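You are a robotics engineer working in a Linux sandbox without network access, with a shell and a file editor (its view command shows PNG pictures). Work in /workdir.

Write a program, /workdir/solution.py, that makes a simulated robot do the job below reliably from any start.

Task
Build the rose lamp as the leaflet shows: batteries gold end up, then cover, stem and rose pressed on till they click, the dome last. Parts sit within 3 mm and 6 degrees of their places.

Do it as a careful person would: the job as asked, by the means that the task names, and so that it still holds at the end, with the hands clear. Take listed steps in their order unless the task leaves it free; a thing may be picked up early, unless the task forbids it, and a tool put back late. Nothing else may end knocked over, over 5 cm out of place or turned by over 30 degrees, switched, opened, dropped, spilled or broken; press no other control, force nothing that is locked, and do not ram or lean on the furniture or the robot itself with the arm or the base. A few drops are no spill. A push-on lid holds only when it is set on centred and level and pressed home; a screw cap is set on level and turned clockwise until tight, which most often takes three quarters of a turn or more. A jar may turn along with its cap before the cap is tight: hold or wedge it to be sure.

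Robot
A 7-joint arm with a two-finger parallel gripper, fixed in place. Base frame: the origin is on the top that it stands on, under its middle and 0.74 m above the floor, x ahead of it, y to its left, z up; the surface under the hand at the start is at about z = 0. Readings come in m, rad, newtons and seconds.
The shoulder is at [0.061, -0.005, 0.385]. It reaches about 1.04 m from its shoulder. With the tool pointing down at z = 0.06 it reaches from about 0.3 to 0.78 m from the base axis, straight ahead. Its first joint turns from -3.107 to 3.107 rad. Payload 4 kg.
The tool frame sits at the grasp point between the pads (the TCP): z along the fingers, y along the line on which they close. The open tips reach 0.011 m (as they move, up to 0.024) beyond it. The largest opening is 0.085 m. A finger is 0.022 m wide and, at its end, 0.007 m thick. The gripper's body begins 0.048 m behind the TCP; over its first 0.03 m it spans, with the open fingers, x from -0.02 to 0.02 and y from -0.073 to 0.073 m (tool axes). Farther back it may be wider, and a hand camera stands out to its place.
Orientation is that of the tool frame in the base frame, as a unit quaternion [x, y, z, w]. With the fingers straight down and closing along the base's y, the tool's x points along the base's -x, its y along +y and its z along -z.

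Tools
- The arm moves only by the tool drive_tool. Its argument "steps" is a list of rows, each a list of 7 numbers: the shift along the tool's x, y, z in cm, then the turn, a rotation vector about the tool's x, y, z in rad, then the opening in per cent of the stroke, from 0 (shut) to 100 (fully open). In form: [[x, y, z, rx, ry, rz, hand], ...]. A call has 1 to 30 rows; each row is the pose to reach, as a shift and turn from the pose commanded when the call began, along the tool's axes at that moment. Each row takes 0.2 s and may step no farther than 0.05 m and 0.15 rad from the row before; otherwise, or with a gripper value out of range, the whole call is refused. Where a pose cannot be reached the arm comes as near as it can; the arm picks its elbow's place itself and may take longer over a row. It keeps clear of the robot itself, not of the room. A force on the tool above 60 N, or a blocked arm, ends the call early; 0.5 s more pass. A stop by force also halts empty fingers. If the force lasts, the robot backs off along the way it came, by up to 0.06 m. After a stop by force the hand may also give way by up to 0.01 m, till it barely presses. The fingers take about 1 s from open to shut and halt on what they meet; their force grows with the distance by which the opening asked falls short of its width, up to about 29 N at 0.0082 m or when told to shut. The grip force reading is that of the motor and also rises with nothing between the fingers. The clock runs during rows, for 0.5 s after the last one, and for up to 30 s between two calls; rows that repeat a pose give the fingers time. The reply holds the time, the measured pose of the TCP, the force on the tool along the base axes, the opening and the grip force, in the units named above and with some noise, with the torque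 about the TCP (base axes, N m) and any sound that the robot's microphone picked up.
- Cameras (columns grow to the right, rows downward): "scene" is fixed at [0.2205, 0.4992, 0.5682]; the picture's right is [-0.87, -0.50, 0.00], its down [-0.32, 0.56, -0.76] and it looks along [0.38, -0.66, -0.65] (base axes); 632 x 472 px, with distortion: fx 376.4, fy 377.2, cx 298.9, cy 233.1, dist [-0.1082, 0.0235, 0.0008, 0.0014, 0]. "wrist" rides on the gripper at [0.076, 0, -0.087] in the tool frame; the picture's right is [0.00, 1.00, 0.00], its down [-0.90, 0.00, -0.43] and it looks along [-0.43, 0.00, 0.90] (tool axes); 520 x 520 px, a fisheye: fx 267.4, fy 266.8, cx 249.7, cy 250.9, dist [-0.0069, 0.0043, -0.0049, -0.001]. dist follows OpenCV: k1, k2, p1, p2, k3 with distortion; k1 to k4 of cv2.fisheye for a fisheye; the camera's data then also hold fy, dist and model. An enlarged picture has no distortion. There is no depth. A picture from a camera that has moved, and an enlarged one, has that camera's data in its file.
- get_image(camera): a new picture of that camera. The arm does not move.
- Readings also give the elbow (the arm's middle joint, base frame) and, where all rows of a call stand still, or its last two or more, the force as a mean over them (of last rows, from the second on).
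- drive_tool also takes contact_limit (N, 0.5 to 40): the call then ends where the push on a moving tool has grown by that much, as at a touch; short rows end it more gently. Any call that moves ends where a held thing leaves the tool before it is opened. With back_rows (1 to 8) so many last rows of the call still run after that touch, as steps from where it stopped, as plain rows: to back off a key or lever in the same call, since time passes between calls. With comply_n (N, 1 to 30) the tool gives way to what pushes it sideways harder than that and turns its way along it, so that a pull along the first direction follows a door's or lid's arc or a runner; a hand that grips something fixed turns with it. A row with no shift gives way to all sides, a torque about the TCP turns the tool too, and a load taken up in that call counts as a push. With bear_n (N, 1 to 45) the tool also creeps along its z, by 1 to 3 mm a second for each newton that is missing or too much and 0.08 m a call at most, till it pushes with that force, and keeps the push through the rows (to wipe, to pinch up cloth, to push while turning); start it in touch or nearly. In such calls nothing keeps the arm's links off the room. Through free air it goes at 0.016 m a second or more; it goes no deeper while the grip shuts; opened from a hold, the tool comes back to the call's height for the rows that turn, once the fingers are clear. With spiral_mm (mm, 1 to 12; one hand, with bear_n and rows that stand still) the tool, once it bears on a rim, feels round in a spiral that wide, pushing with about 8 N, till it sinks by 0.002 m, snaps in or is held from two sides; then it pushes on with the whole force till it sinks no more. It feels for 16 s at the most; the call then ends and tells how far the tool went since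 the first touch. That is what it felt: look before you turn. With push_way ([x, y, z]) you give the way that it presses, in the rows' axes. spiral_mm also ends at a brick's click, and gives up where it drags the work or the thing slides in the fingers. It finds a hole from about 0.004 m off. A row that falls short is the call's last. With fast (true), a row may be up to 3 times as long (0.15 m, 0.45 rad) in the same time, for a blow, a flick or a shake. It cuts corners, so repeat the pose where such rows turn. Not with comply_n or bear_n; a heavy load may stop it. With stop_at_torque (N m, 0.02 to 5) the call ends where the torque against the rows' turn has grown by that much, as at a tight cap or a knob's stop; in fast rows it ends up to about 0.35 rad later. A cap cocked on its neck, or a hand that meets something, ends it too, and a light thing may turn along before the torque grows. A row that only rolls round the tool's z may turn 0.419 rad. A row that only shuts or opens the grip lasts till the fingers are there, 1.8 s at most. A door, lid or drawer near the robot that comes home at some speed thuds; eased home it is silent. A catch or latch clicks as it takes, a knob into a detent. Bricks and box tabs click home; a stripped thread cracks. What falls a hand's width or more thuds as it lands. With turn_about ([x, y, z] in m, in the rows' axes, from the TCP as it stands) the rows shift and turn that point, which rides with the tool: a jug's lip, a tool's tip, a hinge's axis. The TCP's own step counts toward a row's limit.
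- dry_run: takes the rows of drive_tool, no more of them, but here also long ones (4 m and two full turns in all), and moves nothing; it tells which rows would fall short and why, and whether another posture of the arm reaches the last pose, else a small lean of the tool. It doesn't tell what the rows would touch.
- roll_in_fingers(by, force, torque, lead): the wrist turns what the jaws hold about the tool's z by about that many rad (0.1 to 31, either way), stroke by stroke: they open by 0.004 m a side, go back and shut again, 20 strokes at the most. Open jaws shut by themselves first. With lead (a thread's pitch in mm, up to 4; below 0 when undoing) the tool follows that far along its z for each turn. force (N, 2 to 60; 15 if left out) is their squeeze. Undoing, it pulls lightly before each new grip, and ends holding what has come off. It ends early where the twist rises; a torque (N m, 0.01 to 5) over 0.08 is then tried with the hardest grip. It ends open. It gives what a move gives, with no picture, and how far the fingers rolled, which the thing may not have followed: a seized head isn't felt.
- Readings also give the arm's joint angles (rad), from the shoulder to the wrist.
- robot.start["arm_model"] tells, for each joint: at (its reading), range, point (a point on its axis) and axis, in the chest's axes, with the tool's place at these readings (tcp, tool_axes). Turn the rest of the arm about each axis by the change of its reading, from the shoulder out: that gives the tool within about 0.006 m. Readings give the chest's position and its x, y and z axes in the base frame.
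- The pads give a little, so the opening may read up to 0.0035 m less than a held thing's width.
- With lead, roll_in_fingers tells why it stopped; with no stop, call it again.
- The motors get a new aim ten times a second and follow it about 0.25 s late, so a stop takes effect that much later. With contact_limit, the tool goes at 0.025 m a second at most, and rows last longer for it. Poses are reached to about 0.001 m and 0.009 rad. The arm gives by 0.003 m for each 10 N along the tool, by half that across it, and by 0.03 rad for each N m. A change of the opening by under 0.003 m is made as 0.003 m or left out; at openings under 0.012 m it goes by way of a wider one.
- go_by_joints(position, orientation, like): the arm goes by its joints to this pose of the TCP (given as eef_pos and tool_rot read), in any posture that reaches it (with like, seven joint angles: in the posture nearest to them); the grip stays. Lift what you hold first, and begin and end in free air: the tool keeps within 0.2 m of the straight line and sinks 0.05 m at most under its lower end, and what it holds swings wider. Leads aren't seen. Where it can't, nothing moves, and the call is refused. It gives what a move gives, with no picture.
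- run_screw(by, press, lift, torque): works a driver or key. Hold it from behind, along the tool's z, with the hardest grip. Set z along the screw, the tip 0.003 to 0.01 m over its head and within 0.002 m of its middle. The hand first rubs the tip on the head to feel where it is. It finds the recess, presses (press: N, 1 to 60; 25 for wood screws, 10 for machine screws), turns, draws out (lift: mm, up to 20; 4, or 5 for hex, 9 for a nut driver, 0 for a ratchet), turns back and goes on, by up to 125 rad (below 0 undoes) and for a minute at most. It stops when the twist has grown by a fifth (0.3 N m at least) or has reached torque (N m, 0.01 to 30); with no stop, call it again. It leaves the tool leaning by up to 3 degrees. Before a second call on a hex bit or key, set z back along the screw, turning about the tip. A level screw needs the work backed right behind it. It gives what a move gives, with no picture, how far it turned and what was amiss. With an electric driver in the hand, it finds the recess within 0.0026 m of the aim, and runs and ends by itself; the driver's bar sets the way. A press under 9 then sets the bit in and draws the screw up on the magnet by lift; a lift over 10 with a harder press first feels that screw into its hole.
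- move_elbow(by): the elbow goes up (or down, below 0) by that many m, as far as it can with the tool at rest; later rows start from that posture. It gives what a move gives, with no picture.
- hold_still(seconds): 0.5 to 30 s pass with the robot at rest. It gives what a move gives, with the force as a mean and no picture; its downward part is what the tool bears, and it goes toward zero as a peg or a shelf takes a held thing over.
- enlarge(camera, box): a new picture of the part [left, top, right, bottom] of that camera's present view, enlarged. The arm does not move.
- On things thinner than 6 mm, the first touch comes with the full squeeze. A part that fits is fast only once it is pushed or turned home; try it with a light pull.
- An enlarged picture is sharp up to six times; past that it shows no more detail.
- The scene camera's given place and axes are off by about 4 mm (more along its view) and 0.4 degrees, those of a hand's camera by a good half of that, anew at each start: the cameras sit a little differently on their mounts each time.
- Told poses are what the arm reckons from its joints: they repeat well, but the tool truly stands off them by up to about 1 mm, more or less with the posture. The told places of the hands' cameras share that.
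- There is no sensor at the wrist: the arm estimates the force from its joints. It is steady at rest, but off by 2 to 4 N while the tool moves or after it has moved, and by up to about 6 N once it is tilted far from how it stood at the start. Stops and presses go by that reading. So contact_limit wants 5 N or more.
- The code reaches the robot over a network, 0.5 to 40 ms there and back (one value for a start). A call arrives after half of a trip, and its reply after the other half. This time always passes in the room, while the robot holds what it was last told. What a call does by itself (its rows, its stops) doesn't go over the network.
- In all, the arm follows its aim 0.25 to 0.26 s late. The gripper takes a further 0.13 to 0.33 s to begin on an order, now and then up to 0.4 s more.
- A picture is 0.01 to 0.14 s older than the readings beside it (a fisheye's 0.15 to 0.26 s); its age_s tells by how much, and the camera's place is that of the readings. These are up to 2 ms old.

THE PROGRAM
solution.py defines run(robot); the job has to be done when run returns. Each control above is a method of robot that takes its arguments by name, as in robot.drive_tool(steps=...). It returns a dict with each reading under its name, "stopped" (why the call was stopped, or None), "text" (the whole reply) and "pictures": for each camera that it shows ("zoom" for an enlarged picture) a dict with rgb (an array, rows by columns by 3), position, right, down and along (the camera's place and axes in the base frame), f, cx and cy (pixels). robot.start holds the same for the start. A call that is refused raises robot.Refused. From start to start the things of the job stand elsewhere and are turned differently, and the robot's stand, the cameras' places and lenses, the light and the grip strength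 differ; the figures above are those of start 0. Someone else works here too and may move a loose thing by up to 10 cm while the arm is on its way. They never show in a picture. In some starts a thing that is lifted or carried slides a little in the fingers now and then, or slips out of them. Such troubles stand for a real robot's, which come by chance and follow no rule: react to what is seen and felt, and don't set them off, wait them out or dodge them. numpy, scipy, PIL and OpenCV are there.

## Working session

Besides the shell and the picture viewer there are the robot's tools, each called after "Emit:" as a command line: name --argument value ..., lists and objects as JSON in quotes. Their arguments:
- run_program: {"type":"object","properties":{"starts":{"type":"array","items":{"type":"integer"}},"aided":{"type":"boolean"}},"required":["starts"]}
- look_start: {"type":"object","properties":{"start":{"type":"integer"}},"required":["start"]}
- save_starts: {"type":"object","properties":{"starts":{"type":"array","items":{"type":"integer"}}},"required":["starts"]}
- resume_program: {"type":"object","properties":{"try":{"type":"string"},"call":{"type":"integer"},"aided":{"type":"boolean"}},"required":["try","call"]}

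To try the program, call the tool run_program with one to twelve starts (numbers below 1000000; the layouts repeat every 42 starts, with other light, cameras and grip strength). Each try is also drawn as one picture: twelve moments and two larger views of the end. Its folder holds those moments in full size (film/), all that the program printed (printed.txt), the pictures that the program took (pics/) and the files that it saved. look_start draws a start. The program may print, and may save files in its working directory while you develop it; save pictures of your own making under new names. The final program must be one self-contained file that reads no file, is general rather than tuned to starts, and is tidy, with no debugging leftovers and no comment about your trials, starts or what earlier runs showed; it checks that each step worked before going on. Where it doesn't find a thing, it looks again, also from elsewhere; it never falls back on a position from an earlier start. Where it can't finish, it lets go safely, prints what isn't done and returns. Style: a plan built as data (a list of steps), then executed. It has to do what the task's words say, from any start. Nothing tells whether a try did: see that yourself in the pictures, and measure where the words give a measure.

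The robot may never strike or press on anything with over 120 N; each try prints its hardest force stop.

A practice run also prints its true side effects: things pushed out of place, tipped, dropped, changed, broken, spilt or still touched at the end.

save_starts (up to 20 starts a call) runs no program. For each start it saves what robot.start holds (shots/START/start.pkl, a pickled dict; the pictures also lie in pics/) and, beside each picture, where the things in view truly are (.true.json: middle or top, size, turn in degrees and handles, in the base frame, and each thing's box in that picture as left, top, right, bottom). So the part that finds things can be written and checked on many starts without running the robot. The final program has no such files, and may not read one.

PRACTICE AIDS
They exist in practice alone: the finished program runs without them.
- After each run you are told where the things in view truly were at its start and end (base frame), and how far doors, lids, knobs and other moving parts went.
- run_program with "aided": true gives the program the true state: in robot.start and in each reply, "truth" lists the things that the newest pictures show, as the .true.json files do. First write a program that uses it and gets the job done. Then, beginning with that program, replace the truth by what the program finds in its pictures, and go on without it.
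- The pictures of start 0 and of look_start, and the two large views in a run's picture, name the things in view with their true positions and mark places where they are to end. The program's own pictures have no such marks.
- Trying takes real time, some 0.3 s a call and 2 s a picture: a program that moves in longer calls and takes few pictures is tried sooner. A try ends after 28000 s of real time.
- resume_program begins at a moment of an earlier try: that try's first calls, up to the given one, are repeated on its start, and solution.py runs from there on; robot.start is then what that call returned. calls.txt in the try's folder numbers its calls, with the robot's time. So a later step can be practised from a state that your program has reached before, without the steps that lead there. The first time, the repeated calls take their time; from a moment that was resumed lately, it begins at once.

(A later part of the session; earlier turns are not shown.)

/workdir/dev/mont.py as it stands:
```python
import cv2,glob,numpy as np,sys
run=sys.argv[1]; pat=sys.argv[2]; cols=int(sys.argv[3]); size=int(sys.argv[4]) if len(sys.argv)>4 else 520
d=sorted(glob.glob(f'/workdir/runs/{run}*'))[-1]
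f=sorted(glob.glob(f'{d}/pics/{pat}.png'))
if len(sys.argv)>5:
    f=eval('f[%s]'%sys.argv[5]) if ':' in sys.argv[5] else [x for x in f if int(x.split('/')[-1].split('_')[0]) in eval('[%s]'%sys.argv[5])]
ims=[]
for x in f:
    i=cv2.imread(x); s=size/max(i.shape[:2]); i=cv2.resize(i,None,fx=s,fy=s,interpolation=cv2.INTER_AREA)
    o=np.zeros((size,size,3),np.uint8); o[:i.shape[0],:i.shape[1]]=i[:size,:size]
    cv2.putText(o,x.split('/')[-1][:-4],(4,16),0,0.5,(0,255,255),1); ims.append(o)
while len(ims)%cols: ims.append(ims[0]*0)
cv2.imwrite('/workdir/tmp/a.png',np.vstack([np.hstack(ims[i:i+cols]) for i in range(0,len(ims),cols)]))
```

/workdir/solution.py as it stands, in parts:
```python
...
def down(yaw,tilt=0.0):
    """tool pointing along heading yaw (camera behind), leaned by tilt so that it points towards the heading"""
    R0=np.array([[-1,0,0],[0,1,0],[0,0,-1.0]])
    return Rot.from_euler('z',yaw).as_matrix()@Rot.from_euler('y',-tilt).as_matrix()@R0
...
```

Emit:
run_program --starts '[27]' --aided true

```text
start 27: the program ran to its end; ended at 35 s after 38 calls; force stops 0; side effects: none; picture: runs/006_start27/film.png
truly, at the start (base frame, m): lamp base middle [0.317, 0.156, 0.02], turned -112.0 degrees; battery middle [0.549, 0.443, 0.025], turned 8.0 degrees; battery middle [0.454, 0.404, 0.025], turned -123.0 degrees; battery middle [0.624, 0.453, 0.025], turned 164.0 degrees; leaf pick middle [0.64, 0.286, 0.042], turned -135.0 degrees; leaf pick middle [0.598, 0.244, 0.042], turned -135.0 degrees; lamp dome middle [0.365, -0.032, 0.072], turned -57.0 degrees; battery cover middle [0.615, 0.163, 0.037], turned -135.0 degrees; light stem middle [0.387, 0.388, 0.006], turned 39.0 degrees; lamp rose middle [0.55, 0.218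, 0.038], turned -137.0 degrees; lamp parts board middle [0.576, 0.265, 0.009], turned -135.0 degrees
truly, at the end (base frame, m): lamp base middle [0.317, 0.156, 0.02], turned -112.0 degrees; battery middle [0.549, 0.443, 0.025], turned 8.0 degrees; battery middle [0.454, 0.404, 0.025], turned -123.0 degrees; battery middle [0.624, 0.453, 0.025], turned 164.0 degrees; leaf pick middle [0.64, 0.286, 0.042], turned -135.0 degrees; leaf pick middle [0.598, 0.244, 0.042], turned -135.0 degrees; lamp dome middle [0.365, -0.032, 0.072], turned -57.0 degrees; battery cover middle [0.615, 0.163, 0.037], turned -135.0 degrees; light stem middle [0.387, 0.388, 0.006], turned 39.0 degrees; lamp rose middle [0.55, 0.218, 0.038], turned -137.0 degrees; lamp parts board middle [0.576, 0.265, 0.009], turned -135.0 degrees; rose lamp leaflet middle [0.716, 0.035, 0.133], turned -134.0 degrees
449, -0.1049, 0.5079] None [("joints allow a turn about the tool's z of", [6.283, 0.0])]
135 [0.4186, 0.2003, 0.2798] [-0.134, 1.456, -2.098, 1.798, 1.316, 2.051, 3.061] [0.472, -0.0711, 0.439] None [("joints allow a turn about the tool's z of", [6.283, 0.0])]
180 [0.4176, 0.2001, 0.28] [-0.134, 1.454, -2.098, 1.801, 1.312, 2.049, 3.056] [0.471, -0.071, 0.44] None [("joints allow a turn about the tool's z of", [6.283, 0.0])]
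225 [0.4162, 0.2007, 0.28] [-0.133, 1.454, -2.098, 1.803, 1.311, 2.049, 3.061] [0.4721, -0.0699, 0.44] None [("joints allow a turn about the tool's z of", [6.283, 0.0])]
270 [0.4154, 0.2005, 0.2799] [-0.133, 1.454, -2.1, 1.806, 1.309, 2.049, 3.065] [0.4721, -0.0699, 0.44] None [("joints allow a turn about the tool's z of", [6.283, 0.0])]
view [0.4121, 0.2008, 0.2777] [-0.133, 1.456, -2.1, 1.827, 1.311, 2.044, 3.067] [0.472, -0.0698, 0.4392] None [("joints allow a turn about the tool's z of", [6.283, 0.0])]
view [0.4113, 0.2002, 0.2768] [-0.133, 1.457, -2.098, 1.831, 1.311, 2.042, 3.063] [0.4721, -0.07, 0.4381] None [("joints allow a turn about the tool's z of", [6.283, 0.0])]
view [0.4092, 0.2013, 0.2766] [-0.129, 1.456, -2.098, 1.836, 1.309, 2.04, 3.065] [0.472, -0.069, 0.4379] None [("joints allow a turn about the tool's z of", [6.283, 0.0])]
view [0.4052, 0.2039, 0.2935] [-0.122, 1.415, -2.11, 1.826, 1.279, 2.042, 3.06] [0.4701, -0.0659, 0.4549] None [("joints allow a turn about the tool's z of", [6.283, 0.0])]
view [0.4032, 0.2114, 0.2833] [-0.099, 1.45, -2.117, 1.838, 1.307, 2.051, 3.06] [0.4742, -0.0562, 0.4408] None [("joints allow a turn about the tool's z of", [6.283, 0.0])]
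view [0.4011, 0.2121, 0.304] [-0.096, 1.407, -2.135, 1.812, 1.271, 2.058, 3.06] [0.4709, -0.0549, 0.459] None [("joints allow a turn about the tool's z of", [6.283, 0.0])]
view [0.4003, 0.212, 0.3035] [-0.098, 1.403, -2.135, 1.822, 1.272, 2.054, 3.053] [0.471, -0.0551, 0.46] None [("joints allow a turn about the tool's z of", [6.283, 0.0])]
view [0.4758, 0.2926, 0.1359] [0.417, 1.196, -1.019, 1.614, 1.461, 1.576, 0.466] [0.42, 0.1499, 0.5438] None [("joints allow a turn about the tool's z of", [3.491, -2.443])]
view [0.6286, 0.3023, 0.1825] [0.503, 1.433, -0.934, 0.089, 1.002, 1.936, 0.283] [0.4281, 0.1929, 0.4482] None [("joints allow a turn about the tool's z of", [3.316, -2.793])]
view [0.3639, 0.1287, 0.2311] [0.049, 0.906, -1.164, 1.892, 0.941, 1.576, -0.059] [0.3869, 0.007, 0.649] None [("joints allow a turn about the tool's z of", [5.411, -3.316])]
```

```bash
cd /workdir; cat runs/006*/printed.txt | cut -c1-250; python3 dev/mont.py 006 '*zoom' 4 480
```

```text
s [0.401, 0.3566, 0.345] [0.717, 0.49, -0.138, 1.415, 0.068, 1.239, 2.281] [0.2121, 0.1259, 0.7562] None []
0 [0.4202, 0.1994, 0.2799] [0.396, 0.391, -0.14, 1.815, 0.061, 0.939, 2.581] [0.2091, 0.057, 0.774] None [("joints allow a turn about the tool's z of", [6.283, -1.571])]
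45 [0.4199, 0.2006, 0.2799] [0.017, 0.483, -0.702, 1.799, 0.375, 0.995, 3.051] [0.252, -0.0041, 0.759] None [("joints allow a turn about the tool's z of", [6.283, -0.873])]
90 [0.4205, 0.1995, 0.2807] [-0.229, 1.288, -1.901, 1.789, 1.211, 1.81, 3.056] [0.449, -0.1049, 0.5079] None [("joints allow a turn about the tool's z of", [6.283, 0.0])]
135 [0.4186, 0.2003, 0.2798] [-0.134, 1.456, -2.098, 1.798, 1.316, 2.051, 3.061] [0.472, -0.0711, 0.439] None [("joints allow a turn about the tool's z of", [6.283, 0.0])]
180 [0.4176, 0.2001, 0.28] [-0.134, 1.454, -2.098, 1.801, 1.312, 2.049, 3.056] [0.471, -0.071, 0.44] None [("joints allow a turn about the tool's z of", [6.283, 0.0])]
225 [0.4162, 0.2007, 0.28] [-0.133, 1.454, -2.098, 1.803, 1.311, 2.049, 3.061] [0.4721, -0.0699, 0.44] None [("joints allow a turn about the tool's z of", [6.283, 0.0])]
270 [0.4154, 0.2005, 0.2799] [-0.133, 1.454, -2.1, 1.806, 1.309, 2.049, 3.065] [0.4721, -0.0699, 0.44] None [("joints allow a turn about the tool's z of", [6.283, 0.0])]
view [0.4121, 0.2008, 0.2777] [-0.133, 1.456, -2.1, 1.827, 1.311, 2.044, 3.067] [0.472, -0.0698, 0.4392] None [("joints allow a turn about the tool's z of", [6.283, 0.0])]
view [0.4113, 0.2002, 0.2768] [-0.133, 1.457, -2.098, 1.831, 1.311, 2.042, 3.063] [0.4721, -0.07, 0.4381] None [("joints allow a turn about the tool's z of", [6.283, 0.0])]
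view [0.4092, 0.2013, 0.2766] [-0.129, 1.456, -2.098, 1.836, 1.309, 2.04, 3.065] [0.472, -0.069, 0.4379] None [("joints allow a turn about the tool's z of", [6.283, 0.0])]
view [0.4052, 0.2039, 0.2935] [-0.122, 1.415, -2.11, 1.826, 1.279, 2.042, 3.06] [0.4701, -0.0659, 0.4549] None [("joints allow a turn about the tool's z of", [6.283, 0.0])]
view [0.4032, 0.2114, 0.2833] [-0.099, 1.45, -2.117, 1.838, 1.307, 2.051, 3.06] [0.4742, -0.0562, 0.4408] None [("joints allow a turn about the tool's z of", [6.283, 0.0])]
view [0.4011, 0.2121, 0.304] [-0.096, 1.407, -2.135, 1.812, 1.271, 2.058, 3.06] [0.4709, -0.0549, 0.459] None [("joints allow a turn about the tool's z of", [6.283, 0.0])]
view [0.4003, 0.212, 0.3035] [-0.098, 1.403, -2.135, 1.822, 1.272, 2.054, 3.053] [0.471, -0.0551, 0.46] None [("joints allow a turn about the tool's z of", [6.283, 0.0])]
view [0.4758, 0.2926, 0.1359] [0.417, 1.196, -1.019, 1.614, 1.461, 1.576, 0.466] [0.42, 0.1499, 0.5438] None [("joints allow a turn about the tool's z of", [3.491, -2.443])]
view [0.6286, 0.3023, 0.1825] [0.503, 1.433, -0.934, 0.089, 1.002, 1.936, 0.283] [0.4281, 0.1929, 0.4482] None [("joints allow a turn about the tool's z of", [3.316, -2.793])]
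view [0.3639, 0.1287, 0.2311] [0.049, 0.906, -1.164, 1.892, 0.941, 1.576, -0.059] [0.3869, 0.007, 0.649] None [("joints allow a turn about the tool's z of", [5.411, -3.316])]
```

View /workdir/tmp/a.png

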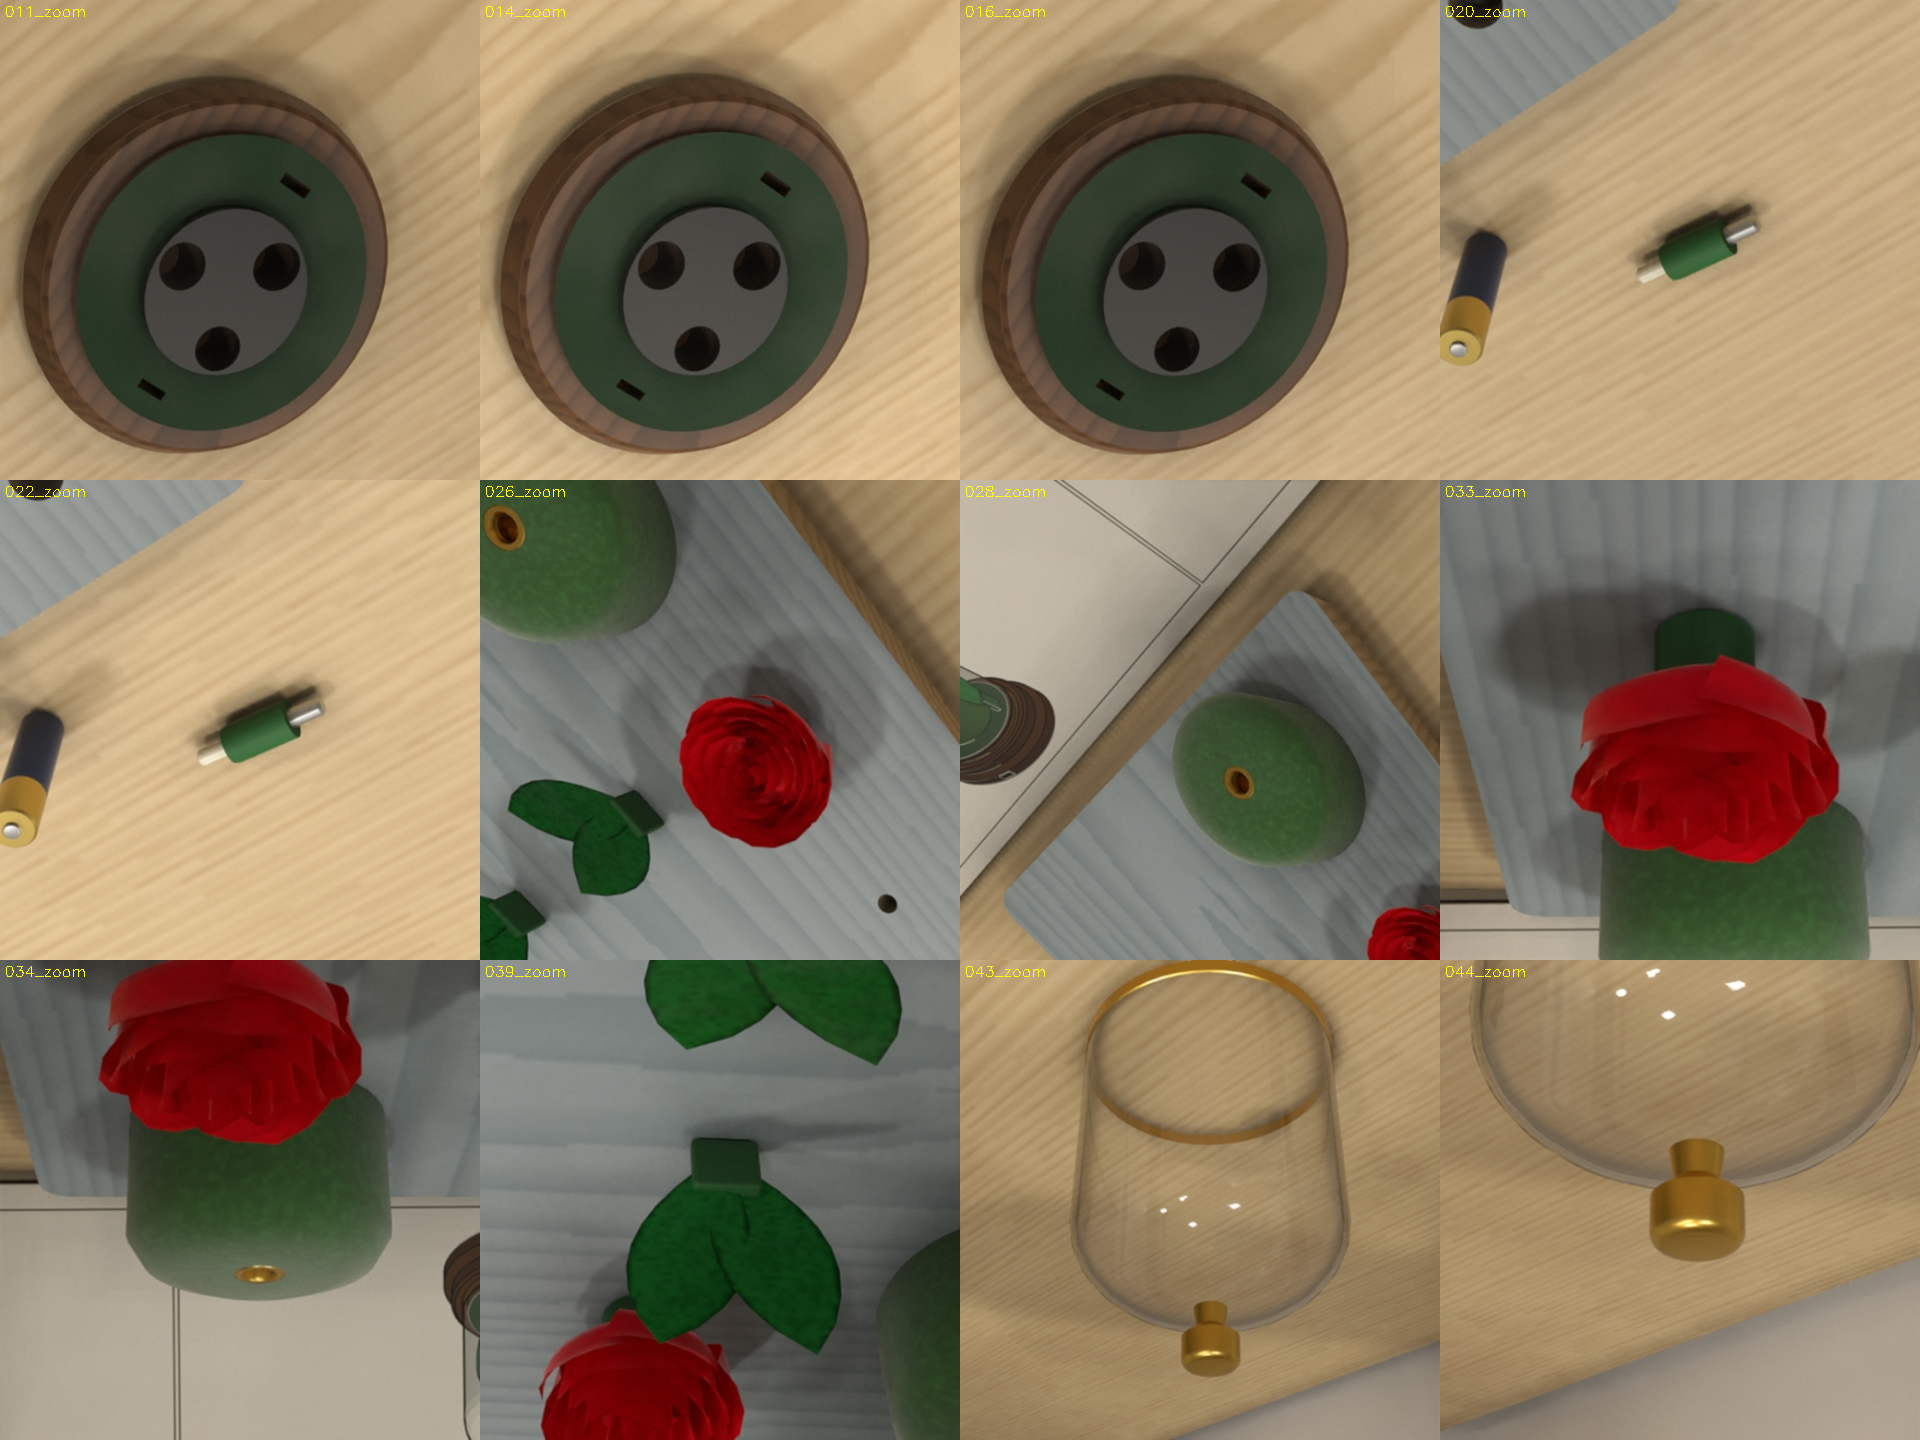

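```bash
cd /workdir; python3 - <<'E'
import pickle,numpy as np
from scipy.spatial.transform import Rotation as Rot
np.set_printoptions(precision=4,suppress=True)
for s in (0,5,16):
    d=pickle.load(open(f'shots/{s}/start.pkl','rb')); m=d['arm_model']
    R=np.eye(3);t=np.zeros(3)
    for a,p,q in zip(m['axis'],m['point'],m['at']):
        a=R@a;p=R@p+t
        print(a,p)
        Q=Rot.from_rotvec(-q*a).as_matrix(); R=Q@R; t=Q@(t-p)+p
    print(R@m['tcp']+t, R@np.array(m['tool_axes']).T)
E
```

```text
[0. 0. 1.] [ 0.06    0.     -0.1283]
[0. 1. 0.] [ 0.06   -0.0054 -0.    ]
[ 0.0001  0.     -1.    ] [ 0.06   -0.0118  0.2105]
[0.     1.0001 0.    ] [ 0.06   -0.0054  0.4208]
[ 0.0002  0.     -1.    ] [0.0599 0.001  0.6292]
[0. 1. 0.] [0.0599 0.0012 0.7352]
[ 0.0003  0.     -1.    ] [0.0599 0.0014 0.9027]
[0.0599 0.0014 1.0447] [[-1.      0.0001 -0.0003]
 [-0.0001 -1.     -0.    ]
 [-0.0003 -0.      1.    ]]
[0. 0. 1.] [ 0.06    0.     -0.1283]
[-0.0001  1.0001  0.    ] [ 0.06   -0.0053  0.    ]
[ 0.0001  0.     -1.    ] [ 0.06   -0.0117  0.2104]
[-0.0001  1.      0.    ] [ 0.0599 -0.0054  0.4208]
[ 0.0001  0.     -1.    ] [0.0599 0.001  0.6292]
[-0.      1.      0.0001] [0.0599 0.0011 0.7353]
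[ 0.0002  0.0001 -1.    ] [0.06   0.0013 0.9027]
[0.06   0.0013 1.0448] [[-1.     -0.0001 -0.0002]
 [ 0.0001 -1.     -0.0001]
 [-0.0002 -0.0001  1.    ]]
[0. 0. 1.] [ 0.06    0.     -0.1283]
[-0.0001  1.      0.    ] [ 0.06   -0.0053  0.    ]
[-0.0001 -0.     -1.    ] [ 0.06   -0.0117  0.2104]
[-0.0002  1.     -0.    ] [ 0.0601 -0.0054  0.4208]
[-0.0002 -0.0001 -1.    ] [0.0601 0.001  0.6292]
[-0.0003  1.     -0.    ] [0.0602 0.0012 0.7352]
[-0.0001 -0.0001 -1.    ] [0.0602 0.0014 0.9027]
[0.0603 0.0014 1.0447] [[-1.      0.0003  0.0001]
 [-0.0003 -1.      0.0001]
 [ 0.0001  0.0001  1.    ]]
```

```bash
cd /workdir; mkdir -p src; cat > src/a_geom.py <<'E'
import cv2
import numpy as np
from scipy import ndimage
from scipy.optimize import least_squares
from scipy.spatial.transform import Rotation

rad = np.radians
UP = np.array([0.0, 0.0, 1.0])


class Trouble(Exception):
    """A step did not work out; it may be tried again."""


# ---------------------------------------------------------------- geometry

def unit(v):
    v = np.asarray(v, float)
    return v / np.maximum(np.linalg.norm(v, axis=-1, keepdims=True), 1e-12)


def wrap(angle):
    return (angle + np.pi) % (2 * np.pi) - np.pi


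def spin(vector):
    return Rotation.from_rotvec(vector).as_matrix()


def turn_of(matrix):
    return Rotation.from_matrix(matrix).as_rotvec()


def rot_y(a):
    return np.array([[np.cos(a), 0, np.sin(a)], [0, 1, 0], [-np.sin(a), 0, np.cos(a)]])


def rot_z(a):
    return np.array([[np.cos(a), -np.sin(a), 0], [np.sin(a), np.cos(a), 0], [0, 0, 1]])


def level(heading):
    return np.array([np.cos(heading), np.sin(heading), 0.0])


def angle_between(a, b):
    return float(np.arccos(np.clip(unit(a) @ unit(b), -1, 1)))


def swing(a, b):
    """The shortest rotation that takes direction a to direction b."""
    axis = np.cross(a, b)
    if np.linalg.norm(axis) < 1e-9:
        axis = np.cross(a, [0.6, 0.8, 0.0])
    return spin(unit(axis) * angle_between(a, b))


def aim(heading, pitch=0.0, roll=0.0):
    """Tool axes. The camera faces the heading; pitch swings the fingers from straight down
    toward the heading and roll swings them to its left."""
    return rot_z(heading) @ rot_y(-pitch) @ spin([roll, 0, 0]) @ np.diag([-1.0, 1.0, -1.0])


class Pose:
    """A place p and axes R (columns)."""

    def __init__(self, p, R=None):
        self.p = np.array(p, float)
        self.R = np.eye(3) if R is None else np.array(R, float)

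    def __matmul__(self, other):
        return Pose(self.at(other.p), self.R @ other.R)

    def at(self, points):
        return np.asarray(points, float) @ self.R.T + self.p

    def inv(self):
        return Pose(-self.R.T @ self.p, self.R.T)

    def moved(self, shift):
        return Pose(self.p + shift, self.R)

    def raised(self, height):
        return self.moved(height * UP)

    @property
    def axis(self):
        return self.R[:, 2]

    @property
    def yaw(self):
        return float(np.arctan2(self.R[1, 0], self.R[0, 0]))
E
cat > src/b_arm.py <<'E'


# ---------------------------------------------------------------- the arm

STROKE = 0.085


def tip_reach(opening):
    """How far the fingertips reach beyond the TCP; they swing forward as they shut."""
    return np.sqrt(0.0575 ** 2 - (opening / 2 - 0.0057) ** 2) - 0.0333


class Chain:
    """Closed-form kinematics of the arm with its elbow straight up."""

    def __init__(self, start):
        model = start["arm_model"]
        points = np.array(model["point"])
        self.shoulder = np.array(start["chest position"]) + [points[0][0], points[0][1], 0.0]
        self.upper = np.linalg.norm(points[3] - points[1])
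        self.fore = np.linalg.norm(points[5] - points[3])
        self.hand = np.linalg.norm(np.array(model["tcp"]) - points[5])
        self.low, self.high = np.array(model["range"]).T

    def pose(self, q):
        R = rot_z(q[0]) @ rot_y(q[1])
        p = self.shoulder + self.upper * R[:, 2]
        R = R @ rot_z(-q[2]) @ rot_y(q[3])
        p = p + self.fore * R[:, 2]
        R = R @ rot_z(-q[4]) @ rot_y(q[5]) @ rot_z(np.pi - q[6])
        return Pose(p + self.hand * R[:, 2], R)

    def joints(self, pose):
        """Joint angles for a tool pose, or None beyond the reach."""
        w = pose.p - self.hand * pose.axis - self.shoulder
        far = np.linalg.norm(w)
        bend = (far ** 2 - self.upper ** 2 - self.fore ** 2) / (2 * self.upper * self.fore)
        if abs(bend) >= 1:
            return None
        q1, q4 = np.arctan2(w[1], w[0]), np.arccos(bend)
        q2 = np.arccos(w[2] / far) - np.arctan2(self.fore * np.sin(q4), self.upper + self.fore * bend)
        M = (rot_z(q1) @ rot_y(q2 + q4)).T @ pose.R
        return np.array([q1, q2, 0.0, q4, -np.arctan2(M[1, 2], M[0, 2]), np.arccos(np.clip(M[2, 2], -1, 1)),
                         wrap(np.pi - np.arctan2(M[2, 1], -M[2, 0]))])

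    def ease(self, pose):
        """How far (rad) a pose is from the ends of the joints and from singular postures."""
        q = self.joints(pose)
        if q is None:
            return -1.0
        return min(np.min(q - self.low), np.min(self.high - q), q[3] - 0.2, q[5] - 0.15, 2.2 - abs(q[4]))

    def inward(self, point):
        """The heading from a point to the arm's base."""
        return float(np.arctan2(self.shoulder[1] - point[1], self.shoulder[0] - point[0]))


class Arm:
    """Moves the tool through poses and keeps the newest readings."""

    def __init__(self, robot):
        self.robot = robot
        self.chain = Chain(robot.start)
        self.now = robot.start
        self.asked = STROKE

    @property
    def pose(self):
        return Pose(self.now["eef_pos"], Rotation.from_quat(self.now["tool_rot"]).as_matrix())

    @property
    def q(self):
        return np.array(self.now["joint angles"])

    @property
    def opening(self):
        return self.now["opening"]

    @property
    def force(self):
        return np.array(self.now["contact_force"])

    def rows(self, poses):
        back = self.pose.inv()
        local = [back @ pose for pose in poses]
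        hand = float(np.clip(100 * self.asked / STROKE, 0, 100))
        return [[*map(float, 100 * step.p), *map(float, turn_of(step.R)), hand] for step in local]

    def drive(self, poses, **options):
        self.now = self.robot.drive_tool(steps=self.rows(poses), **options)
        return self.now["stopped"]

    @staticmethod
    def line(a, b, stride=0.03, twist=0.12):
        turn = turn_of(a.R.T @ b.R)
        n = int(max(1, np.ceil(np.linalg.norm(b.p - a.p) / stride), np.ceil(np.linalg.norm(turn) / twist)))
        return [Pose(a.p + (b.p - a.p) * k / n, a.R @ spin(turn * k / n)) for k in range(1, n + 1)]

    def arc(self, a, b, q=None):
        """Poses from a to b round the arm's base, the tool turning the way that the joints allow."""
        qa = self.chain.joints(a) if q is None else q
        qb = self.chain.joints(b)
        if qa is None or qb is None:
            raise Trouble("a pose is out of reach")
        shares = np.linspace(0, 1, 25)
        raw = [self.chain.pose(qa + s * (qb - qa)) for s in shares]
        off = turn_of(raw[0].R.T @ a.R)
        ends = [pose.p - self.chain.shoulder for pose in (a, b)]
        radius = np.interp(shares, [0, 1], [np.hypot(*e[:2]) for e in ends])
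        bearing = np.interp(shares, [0, 1], [np.arctan2(e[1], e[0]) for e in ends])
        fine = [Pose(self.chain.shoulder * [1, 1, 0] + r * level(t) + UP * (a.p[2] + s * (b.p[2] - a.p[2])),
                     pose.R @ spin(off * (1 - s))) for s, r, t, pose in zip(shares, radius, bearing, raw)]
        cost = np.cumsum([0] + [max(np.linalg.norm(u.p - v.p) / 0.035, np.linalg.norm(turn_of(u.R.T @ v.R)) / 0.13)
                                for u, v in zip(fine, fine[1:])])
        path = []
        for mark in np.linspace(0, cost[-1], int(np.ceil(cost[-1])) + 1)[1:-1]:
            i = int(np.searchsorted(cost, mark)) - 1
            s, u, v = (mark - cost[i]) / (cost[i + 1] - cost[i]), fine[i], fine[i + 1]
            path.append(Pose(u.p + s * (v.p - u.p), u.R @ spin(s * turn_of(u.R.T @ v.R))))
        return path + [b]

    def follow(self, path):
        """Drives through the poses, in as few calls as the rows' limits allow."""
        while path:
            here = self.pose
            path = self.line(here, path[0], 0.048, 0.145) + path[1:]
            n = 1
            while n < min(30, len(path)) and np.linalg.norm(turn_of(here.R.T @ path[n].R)) < 2.9:
                n += 1
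            if self.drive(path[:n]):
                raise Trouble("the arm was stopped: %s" % self.now["stopped"])
            path = path[n:]

    def go(self, pose, stride=0.03):
        self.follow(self.line(self.pose, pose, stride) + [pose])

    def settle(self, pose, within=0.0002):
        """Takes out what is left between the tool and a pose."""
        for _ in range(3):
            here = self.pose
            if np.linalg.norm(here.p - pose.p) < within and np.linalg.norm(turn_of(here.R.T @ pose.R)) < 0.004:
                break
            self.follow([pose, pose])

    def travel(self, pose, height):
        """Goes to a pose: up to the height, across and down."""
        here = self.pose
        a = here.raised(max(0.0, height - here.p[2]))
        b = pose.raised(max(0.0, height - pose.p[2]))
        path = self.line(here, a) if a.p[2] > here.p[2] else []
        path += self.arc(a, b, None if path and abs(self.q[2]) < 0.2 else self.q)
        self.follow(path + (self.line(b, pose) if b.p[2] > pose.p[2] else []) + [pose])

    def unwind(self, pose):
        """Goes to a pose by the joints, ending with the elbow straight up."""
        self.now = self.robot.go_by_joints(position=pose.p.tolist(), like=self.chain.joints(pose).tolist(),
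                                           orientation=Rotation.from_matrix(pose.R).as_quat().tolist())

    def grip(self, opening):
        self.asked = opening
        self.drive([self.pose] * 2)
        return self.opening
E
cat > src/c_cam.py <<'E'


# ---------------------------------------------------------------- pictures

class View:
    """One picture with its camera. For the wrist camera, mount holds the correction of its
    told place (first three numbers) and axes (last three), in the camera's own axes."""

    def __init__(self, data, mount=None):
        self.rgb = np.asarray(data["rgb"])
        u, _, v = np.linalg.svd(np.column_stack([data["right"], data["down"], data["along"]]))
        self.told = Pose(data["position"], u @ v)
        self.mount = mount
        self.f = np.array([data["f"], data.get("fy", data["f"])])
        self.centre = np.array([data["cx"], data["cy"]])
        self.model = data.get("model")
        self.dist = np.array(data["dist"], float) if self.model else None
        self.size = np.array(self.rgb.shape[1::-1])

    @property
    def pose(self):
        return self.told if self.mount is None else self.told @ Pose(self.mount[:3], spin(self.mount[3:]))

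    def pixels(self, points, pose=None):
        pose = pose or self.pose
        v = (np.asarray(points, float) - pose.p) @ pose.R
        if self.model == "fisheye":
            r = np.maximum(np.linalg.norm(v[..., :2], axis=-1, keepdims=True), 1e-12)
            t = np.minimum(np.arctan2(r, v[..., 2:]), 1.45)
            xy = v[..., :2] / r * t * (1 + sum(k * t ** (2 * i + 2) for i, k in enumerate(self.dist)))
        else:
            xy = v[..., :2] / np.maximum(v[..., 2:], 1e-4)
            if self.model:
                k1, k2, p1, p2, k3 = self.dist
                x, y = xy[..., 0], xy[..., 1]
                s = np.minimum(x * x + y * y, 3.0)
                gain = 1 + k1 * s + k2 * s ** 2 + k3 * s ** 3
                xy = np.stack([x * gain + 2 * p1 * x * y + p2 * (s + 2 * x * x),
                               y * gain + 2 * p2 * x * y + p1 * (s + 2 * y * y)], -1)
        return xy * self.f + self.centre

    def rays(self, pixels):
        pixels = np.asarray(pixels, float)
        xy = (pixels - self.centre) / self.f
        if self.model == "fisheye":
            r = np.maximum(np.linalg.norm(xy, axis=-1, keepdims=True), 1e-12)
            t = r
            for _ in range(5):
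                t = r / (1 + sum(k * t ** (2 * i + 2) for i, k in enumerate(self.dist)))
            v = np.concatenate([xy / r * np.sin(t), np.cos(t)], -1)
        else:
            if self.model:
                xy = cv2.undistortPoints(xy.reshape(-1, 1, 2), np.eye(3), self.dist).reshape(xy.shape)
            v = unit(np.concatenate([xy, np.ones_like(xy[..., :1])], -1))
        return v @ self.pose.R.T

    def ground(self, pixels, height):
        """Where the rays through these pixels meet a level plane."""
        rays, eye = self.rays(pixels), self.pose.p
        return eye + rays * (height - eye[2]) / np.minimum(rays[..., 2:], -1e-3)

    def shows(self, pixels, margin=0):
        return np.all((pixels >= margin) & (pixels <= self.size - 1 - margin), axis=-1)


class Eye:
    """The wrist camera."""

    def __init__(self, arm):
        self.arm = arm
        self.mount = np.zeros(6)
        self.lens = View(arm.robot.start["pictures"]["wrist"])
        self.in_tool = arm.pose.inv() @ self.lens.told

    def whole(self):
        return View(self.arm.robot.get_image(camera="wrist")["pictures"]["wrist"], self.mount)

    def zoom(self, point, radius):
        """An enlarged picture of the ball of this radius round a point."""
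        camera = self.arm.pose @ self.in_tool
        middle = self.lens.pixels(point, camera)
        half = np.clip(self.lens.f[0] * radius / np.linalg.norm(point - camera.p), 40, 170)
        middle = np.clip(middle, half, self.lens.size - 1 - half)
        box = [int(round(x)) for x in (*(middle - half), *(middle + half))]
        return View(self.arm.robot.enlarge(camera="wrist", box=box)["pictures"]["zoom"], self.mount)

    def stand(self, point, distance, heading, slant):
        """The tool pose from which the camera looks at a point, slant off the vertical."""
        R = aim(heading, slant - angle_between(self.in_tool.axis, UP))
        return Pose(point - R @ (self.in_tool.axis * distance + self.in_tool.p), R)
E
cat > dev/dbg.py <<'E'

import pickle, time
np.set_printoptions(precision=4,suppress=True,linewidth=170)
def show(arm,tag=''):
    l=arm.now
    print(tag,'t',l['t'],'p',l['eef_pos'],'F',l['contact_force'],'T',l['torque'],'open',l['opening'],'g',l['grip_force'],'stop',l['stopped'],{k:v for k,v in l.items() if k not in('t','eef_pos','contact_force','torque','opening','grip_force','stopped','text','pictures','truth','tool_rot','joint angles','elbow','chest position','chest axes','arm_model') and 'allow' not in k})
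def T(reply,name): return [t for t in reply['truth'] if t['name']==name]
def ts(t): return '%s %s yaw %s tilt %s z %s'%(t['name'],t['centre'],t['yaw'],t['tilt'],t['foot_top_z'])
E
cat > dev/e3.py <<'E'
def run(robot):
    a=Arm(robot); e=Eye(a)
    print(a.chain.upper,a.chain.fore,a.chain.hand,a.chain.pose(a.q).p,a.chain.pose(a.q).R, e.in_tool.p,e.in_tool.R)
    def V(P,dist,yaw,tilt,half,h=0.2):
        P=np.array(P); pose=e.stand(P,dist,rad(yaw),rad(tilt))
        print('ease',a.chain.ease(pose))
        a.travel(pose,h); print(pose.p,a.pose.p-pose.p,turn_of(a.pose.R@pose.R.T),a.q,a.chain.joints(pose))
        a.settle(pose); print('   settled',a.pose.p-pose.p,turn_of(a.pose.R@pose.R.T))
        return e.zoom(P,half)
    B=[0.317,0.156,0.03]
    V(B,0.2,200,0,0.07)
    V(B,0.2,110,10,0.07)
    V(B,0.2,290,10,0.07)
    V(B,0.26,200,55,0.07)
    V(B,0.26,140,65,0.07)
    S=[0.387,0.388,0.006]
    V(S,0.17,219,0,0.03)
    V(S,0.2,129,40,0.03)
    V([0.55,0.218,0.04],0.2,200,0,0.03)
    V([0.615,0.163,0.04],0.2,160,0,0.04)
    V([0.454,0.404,0.025],0.22,110,60,0.03)
    V([0.64,0.286,0.045],0.22,225,35,0.045)
    V([0.365,-0.032,0.08],0.33,270,55,0.085,0.3)
    e.zoom(np.array([0.365,-0.032,0.135]),0.02)
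    a.travel(Pose([0.45,0.2,0.3],aim(rad(300))),0.3)
    V([0.716,0.035,0.13],0.3,315,55,0.22,0.3)
    ax=level(rad(-135)); up=unit(level(rad(-45))*0.193+UP*0.265)
    for (u,v) in ((-0.15,0.07),(-0.15,0),(-0.05,0),(-0.1,-0.11),(0.1,-0.11),(-0.05,0.07),(0.15,0.07),(0.05,0.07)):
        e.zoom(np.array([0.716,0.035,0.133])+ax*u+up*v,0.055)
E
cat src/a_geom.py src/b_arm.py src/c_cam.py dev/dbg.py dev/e3.py > solution.py
```

```text
(no output)
```

Emit:
run_program --starts '[27]'

```text
start 27: the program crashed; ended at 83 s after 52 calls; force stops 0; side effects: none; picture: runs/007_start27/film.png
truly, at the start (base frame, m): lamp base middle [0.317, 0.156, 0.02], turned -112.0 degrees; battery middle [0.549, 0.443, 0.025], turned 8.0 degrees; battery middle [0.454, 0.404, 0.025], turned -123.0 degrees; battery middle [0.624, 0.453, 0.025], turned 164.0 degrees; leaf pick middle [0.64, 0.286, 0.042], turned -135.0 degrees; leaf pick middle [0.598, 0.244, 0.042], turned -135.0 degrees; lamp dome middle [0.365, -0.032, 0.072], turned -57.0 degrees; battery cover middle [0.615, 0.163, 0.037], turned -135.0 degrees; light stem middle [0.387, 0.388, 0.006], turned 39.0 degrees; lamp rose middle [0.55, 0.218, 0.038], turned -137.0 degrees; lamp parts board middle [0.576, 0.265, 0.009], turned -135.0 degrees
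truly, at the end (base frame, m): lamp base middle [0.317, 0.156, 0.02], turned -112.0 degrees; battery middle [0.549, 0.443, 0.025], turned 8.0 degrees; battery middle [0.454, 0.404, 0.025], turned -123.0 degrees; battery middle [0.624, 0.453, 0.025], turned 164.0 degrees; leaf pick middle [0.64, 0.286, 0.042], turned -135.0 degrees; leaf pick middle [0.598, 0.244, 0.042], turned -135.0 degrees; lamp dome middle [0.365, -0.032, 0.072], turned -57.0 degrees; light stem middle [0.387, 0.388, 0.006], turned 39.0 degrees; lamp rose middle [0.55, 0.218, 0.038], turned -137.0 degrees; lamp parts board middle [0.576, 0.265, 0.009], turned -135.0 degrees; rose lamp leaflet middle [0.716, 0.035, 0.133], turned -134.0 degrees
757338174290412
[0.4105 0.0774 0.1205] [-0.0006  0.0001  0.0006] [-0.0011  0.002  -0.0017] [-0.494  1.089 -0.674  1.637  0.164  1.105 -0.852] [-0.0977  0.9504  0.      1.6526 -0.4014  1.1663 -0.3207]
   settled [-0.0003  0.0005 -0.0001] [-0.0014 -0.0013  0.007 ]
ease -0.6009657827278603
[0.3634 0.3688 0.065 ] [0.0002 0.001  0.0015] [0.0014 0.0028 0.0017] [ 0.56   0.969 -0.553  2.171  2.224  0.634 -2.316] [ 0.959   0.8656  0.      2.1887  2.801   0.3622 -3.0739]
   settled [-0.0006 -0.0005  0.0006] [0.0021 0.001  0.0016]
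ease 0.49459944357374985
[0.4083 0.3616 0.0937] [ 0.0004  0.0003 -0.0004] [-0.0094  0.0005 -0.0003] [ 0.333  0.963 -0.531  1.653  0.314  0.632 -1.806] [ 0.6494  0.8753  0.      1.6748 -0.4289  0.6446 -1.1881]
   settled [-0.0001 -0.0002 -0.0005] [-0.0004  0.0009 -0.0019]
ease -0.5861396392148741
[0.5214 0.2075 0.129 ] [0.0004 0.0011 0.0005] [ 0.0095 -0.0034  0.0032] [ 0.761  0.738  0.449  2.128  1.063 -0.281 -1.241] [ 0.4487  0.7023  0.      2.1115  2.7861  0.1234 -2.8785]
   settled [ 0.0001 -0.0006  0.0002] [ 0.0041 -0.0064  0.0018]
ease 0.2430917157503029
[0.5864 0.1733 0.129 ] [-0.0001  0.0003 -0.0005] [-0.0028  0.0037  0.    ] [ 0.487  0.794 -0.014  1.82   1.005  0.403 -1.759] [ 0.4995  0.7917  0.      1.8254  1.0047  0.3931 -1.7656]
   settled [ 0.0004 -0.0004  0.0001] [-0.0008  0.0034  0.0005]
ease 0.6515754971489627
[0.481  0.3296 0.1058] [ 0.0003  0.0004 -0.0006] [-0.0003 -0.0036 -0.0018] [-0.044  1.079 -0.637  1.623 -0.093  0.565 -1.445] [ 0.3303  0.9531  0.      1.6347 -0.9072  0.8016 -0.8209]
   settled [-0.0005 -0.0002 -0.    ] [-0.0008  0.0044 -0.004 ]
ease -0.11678660711628955
Traceback (most recent call last):
  File "solution.py", line 374, in run
    V([0.64,0.286,0.045],0.22,225,35,0.045)
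    ~^^^^^^^^^^^^^^^^^^^^^^^^^^^^^^^^^^^^^^
  File "solution.py", line 359, in V
    a.travel(pose,h); print(pose.p,a.pose.p-pose.p,turn_of(a.pose.R@pose.R.T),a.q,a.chain.joints(pose))
    ~~~~~~~~^^^^^^^^
  File "solution.py", line 243, in travel
    path += self.arc(a, b, None if path and abs(self.q[2]) < 0.2 else self.q)
            ~~~~~~~~^^^^^^^^^^^^^^^^^^^^^^^^^^^^^^^^^^^^^^^^^^^^^^^^^^^^^^^^^
  File "solution.py", line 196, in arc
    raise Trouble("a pose is out of reach")
<run_path>.Trouble: a pose is out of reach
```

```bash
cd /workdir; head -20 runs/007*/printed.txt | cut -c1-220; python3 dev/mont.py 007 '*zoom' 5 390
```

```text
0.4208128562674862 0.31441828827216783 0.30950016155084636 [0.4035 0.3565 0.3448] [[-1.     -0.0004  0.0011]
 [-0.0004  1.      0.002 ]
 [-0.0011  0.002  -1.    ]] [ 0.0753 -0.0001 -0.0871] [[-0.0002 -0.9024 -0.4309]
 [ 1.     -0.0004  0.0004]
 [-0.0005 -0.4309  0.9024]]
ease -0.7330296893866581
[0.2884 0.1455 0.119 ] [0.0423 0.0557 0.1164] [-0.5943 -0.3819  0.5041] [ 0.628  0.712 -1.012  2.529  1.517  1.386 -1.843] [0.7691 0.8603 0.     2.8734 2.933  1.0131 2.8701]
   settled [0.0369 0.052  0.1018] [-0.5257 -0.323   0.4386]
ease 0.29426616621114654
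[0.312  0.1696 0.1229] [-0.0001  0.0007  0.0001] [ 0.0023 -0.0031 -0.0058] [ 0.515  0.689 -0.436  2.224  0.93   0.648 -2.967] [ 0.8357  0.6331  0.      2.2365  0.5575  0.4635 -2.5816]
   settled [ 0.0003  0.0008 -0.0005] [ 0.0008  0.0052 -0.007 ]
ease 0.17968759015664837
[0.322  0.1424 0.1229] [-0.0002 -0.0004 -0.0003] [ 0.001   0.0008 -0.0063] [-0.581  1.171 -1.304  2.327  1.351  0.848  0.3  ] [ 0.2184  0.6074  0.      2.351  -0.9017  0.3451  2.5783]
   settled [-0.0003  0.      0.    ] [-0.0072 -0.0014 -0.0006]
ease 0.7646540085960354
[0.4153 0.1917 0.1404] [-0.0002  0.0001  0.    ] [ 0.0021  0.0015 -0.0004] [ 0.049  1.1   -0.791  1.428  0.532  1.398 -0.579] [ 0.4548  0.9289  0.      1.4478 -0.0543  1.2774 -0.0764]
   settled [ 0.0002 -0.0001 -0.0003] [ 0.0025 -0.0009 -0.0006]
ease 0.8757338174290412
[0.4105 0.0774 0.1205] [-0.0006  0.0001  0.0006] [-0.0011  0.002  -0.0017] [-0.494  1.089 -0.674  1.637  0.164  1.105 -0.852] [-0.0977  0.9504  0.      1.6526 -0.4014  1.1663 -0.3207]
   settled [-0.0003  0.0005 -0.0001] [-0.0014 -0.0013  0.007 ]
```

View /workdir/tmp/a.png

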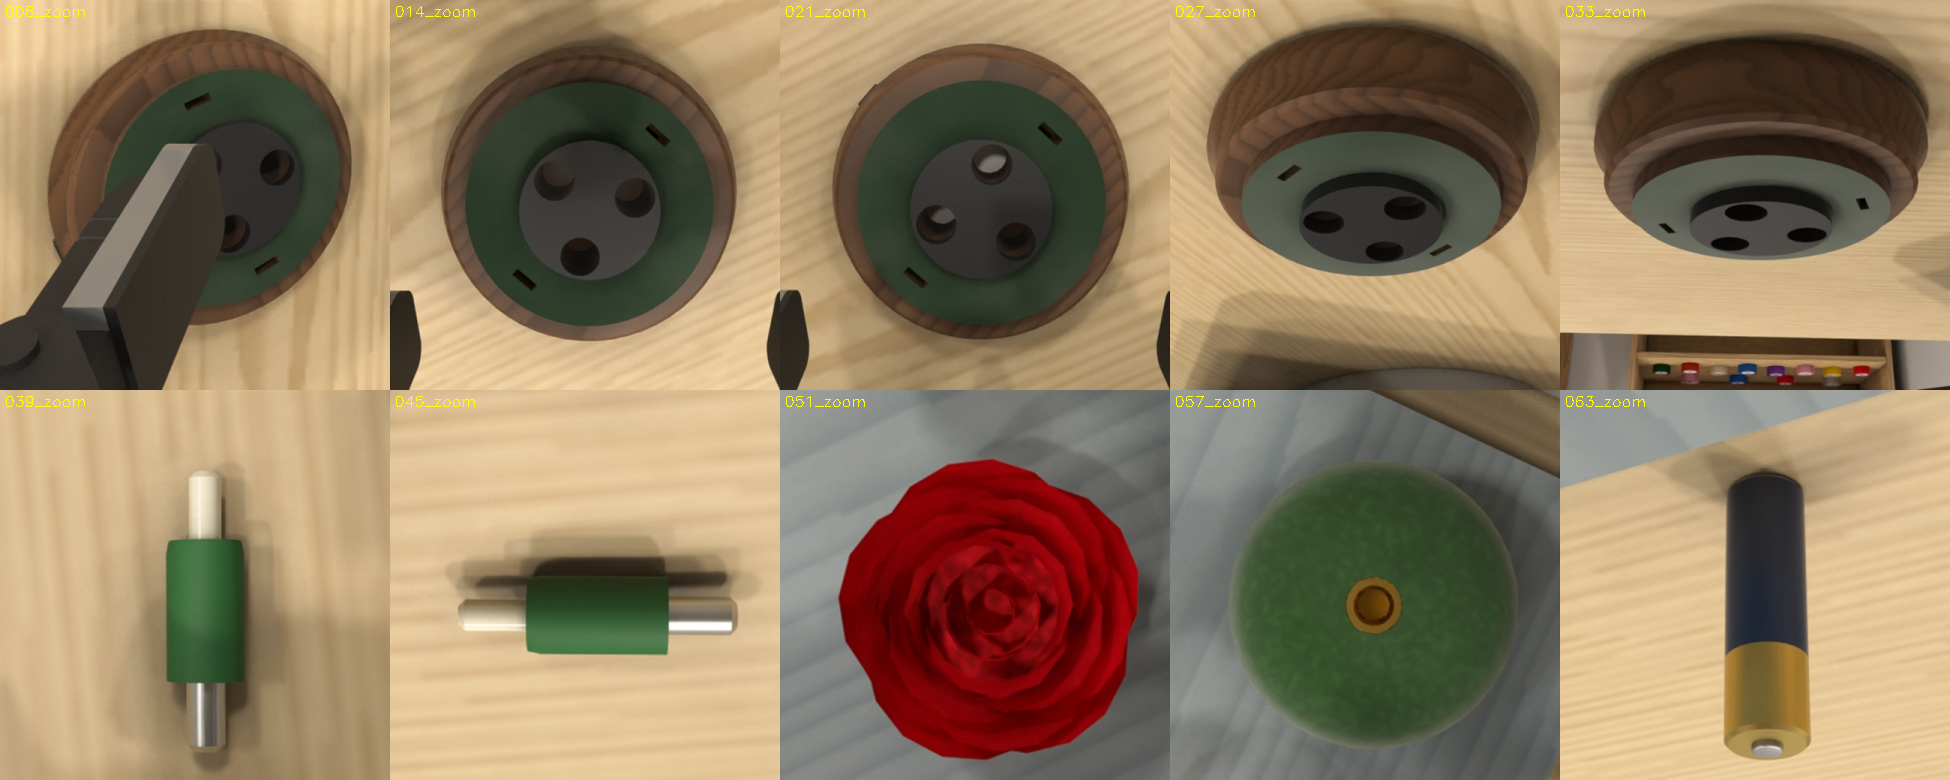

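```bash
cd /workdir; cat > dev/e3.py <<'E'
def run(robot):
    a=Arm(robot); e=Eye(a)
    def V(P,dist,yaw,tilt,half,h=0.2):
        P=np.array(P); pose=e.stand(P,dist,rad(yaw),rad(tilt))
        print('ease',a.chain.ease(pose))
        a.travel(pose,h); a.follow([pose]*2); print(a.q,a.chain.joints(pose))
        return e.zoom(P,half)
    # start 23
    V([0.633,0.138,0.045],0.2,45+20,55,0.045,0.25)
    V([0.633,0.138,0.045],0.2,45-20,60,0.045,0.15)
    V([0.651,0.056,0.035],0.22,-25,65,0.04,0.2)
    V([0.812,0.19,0.02],0.25,60,55,0.03,0.25)
    V([0.812,0.19,0.02],0.25,200,-10,0.03,0.25)
    V([0.345,-0.129,0.08],0.33,240,55,0.085,0.3)
    e.zoom(np.array([0.345,-0.129,0.135]),0.02)
    V([0.345,-0.129,0.08],0.3,150,25,0.085,0.3)
    L=np.array([0.728,-0.099,0.133])
    V(L,0.27,315,55,0.22,0.3)
    ax=level(rad(-135)); up=unit(level(rad(-45))*0.193+UP*0.265)
    for (u,v) in ((-0.15,-0.01),(-0.05,-0.01),(-0.1,-0.11),(0.1,-0.11),(0.15,0.07),(0.05,0.07)):
        e.zoom(L+ax*u+up*v,0.05)
    for k in range(6):
        a.follow([a.pose]); print(a.pose.p, a.now['tool_rot'])
E
cat src/a_geom.py src/b_arm.py src/c_cam.py dev/dbg.py dev/e3.py > solution.py
```

```text
(no output)
```

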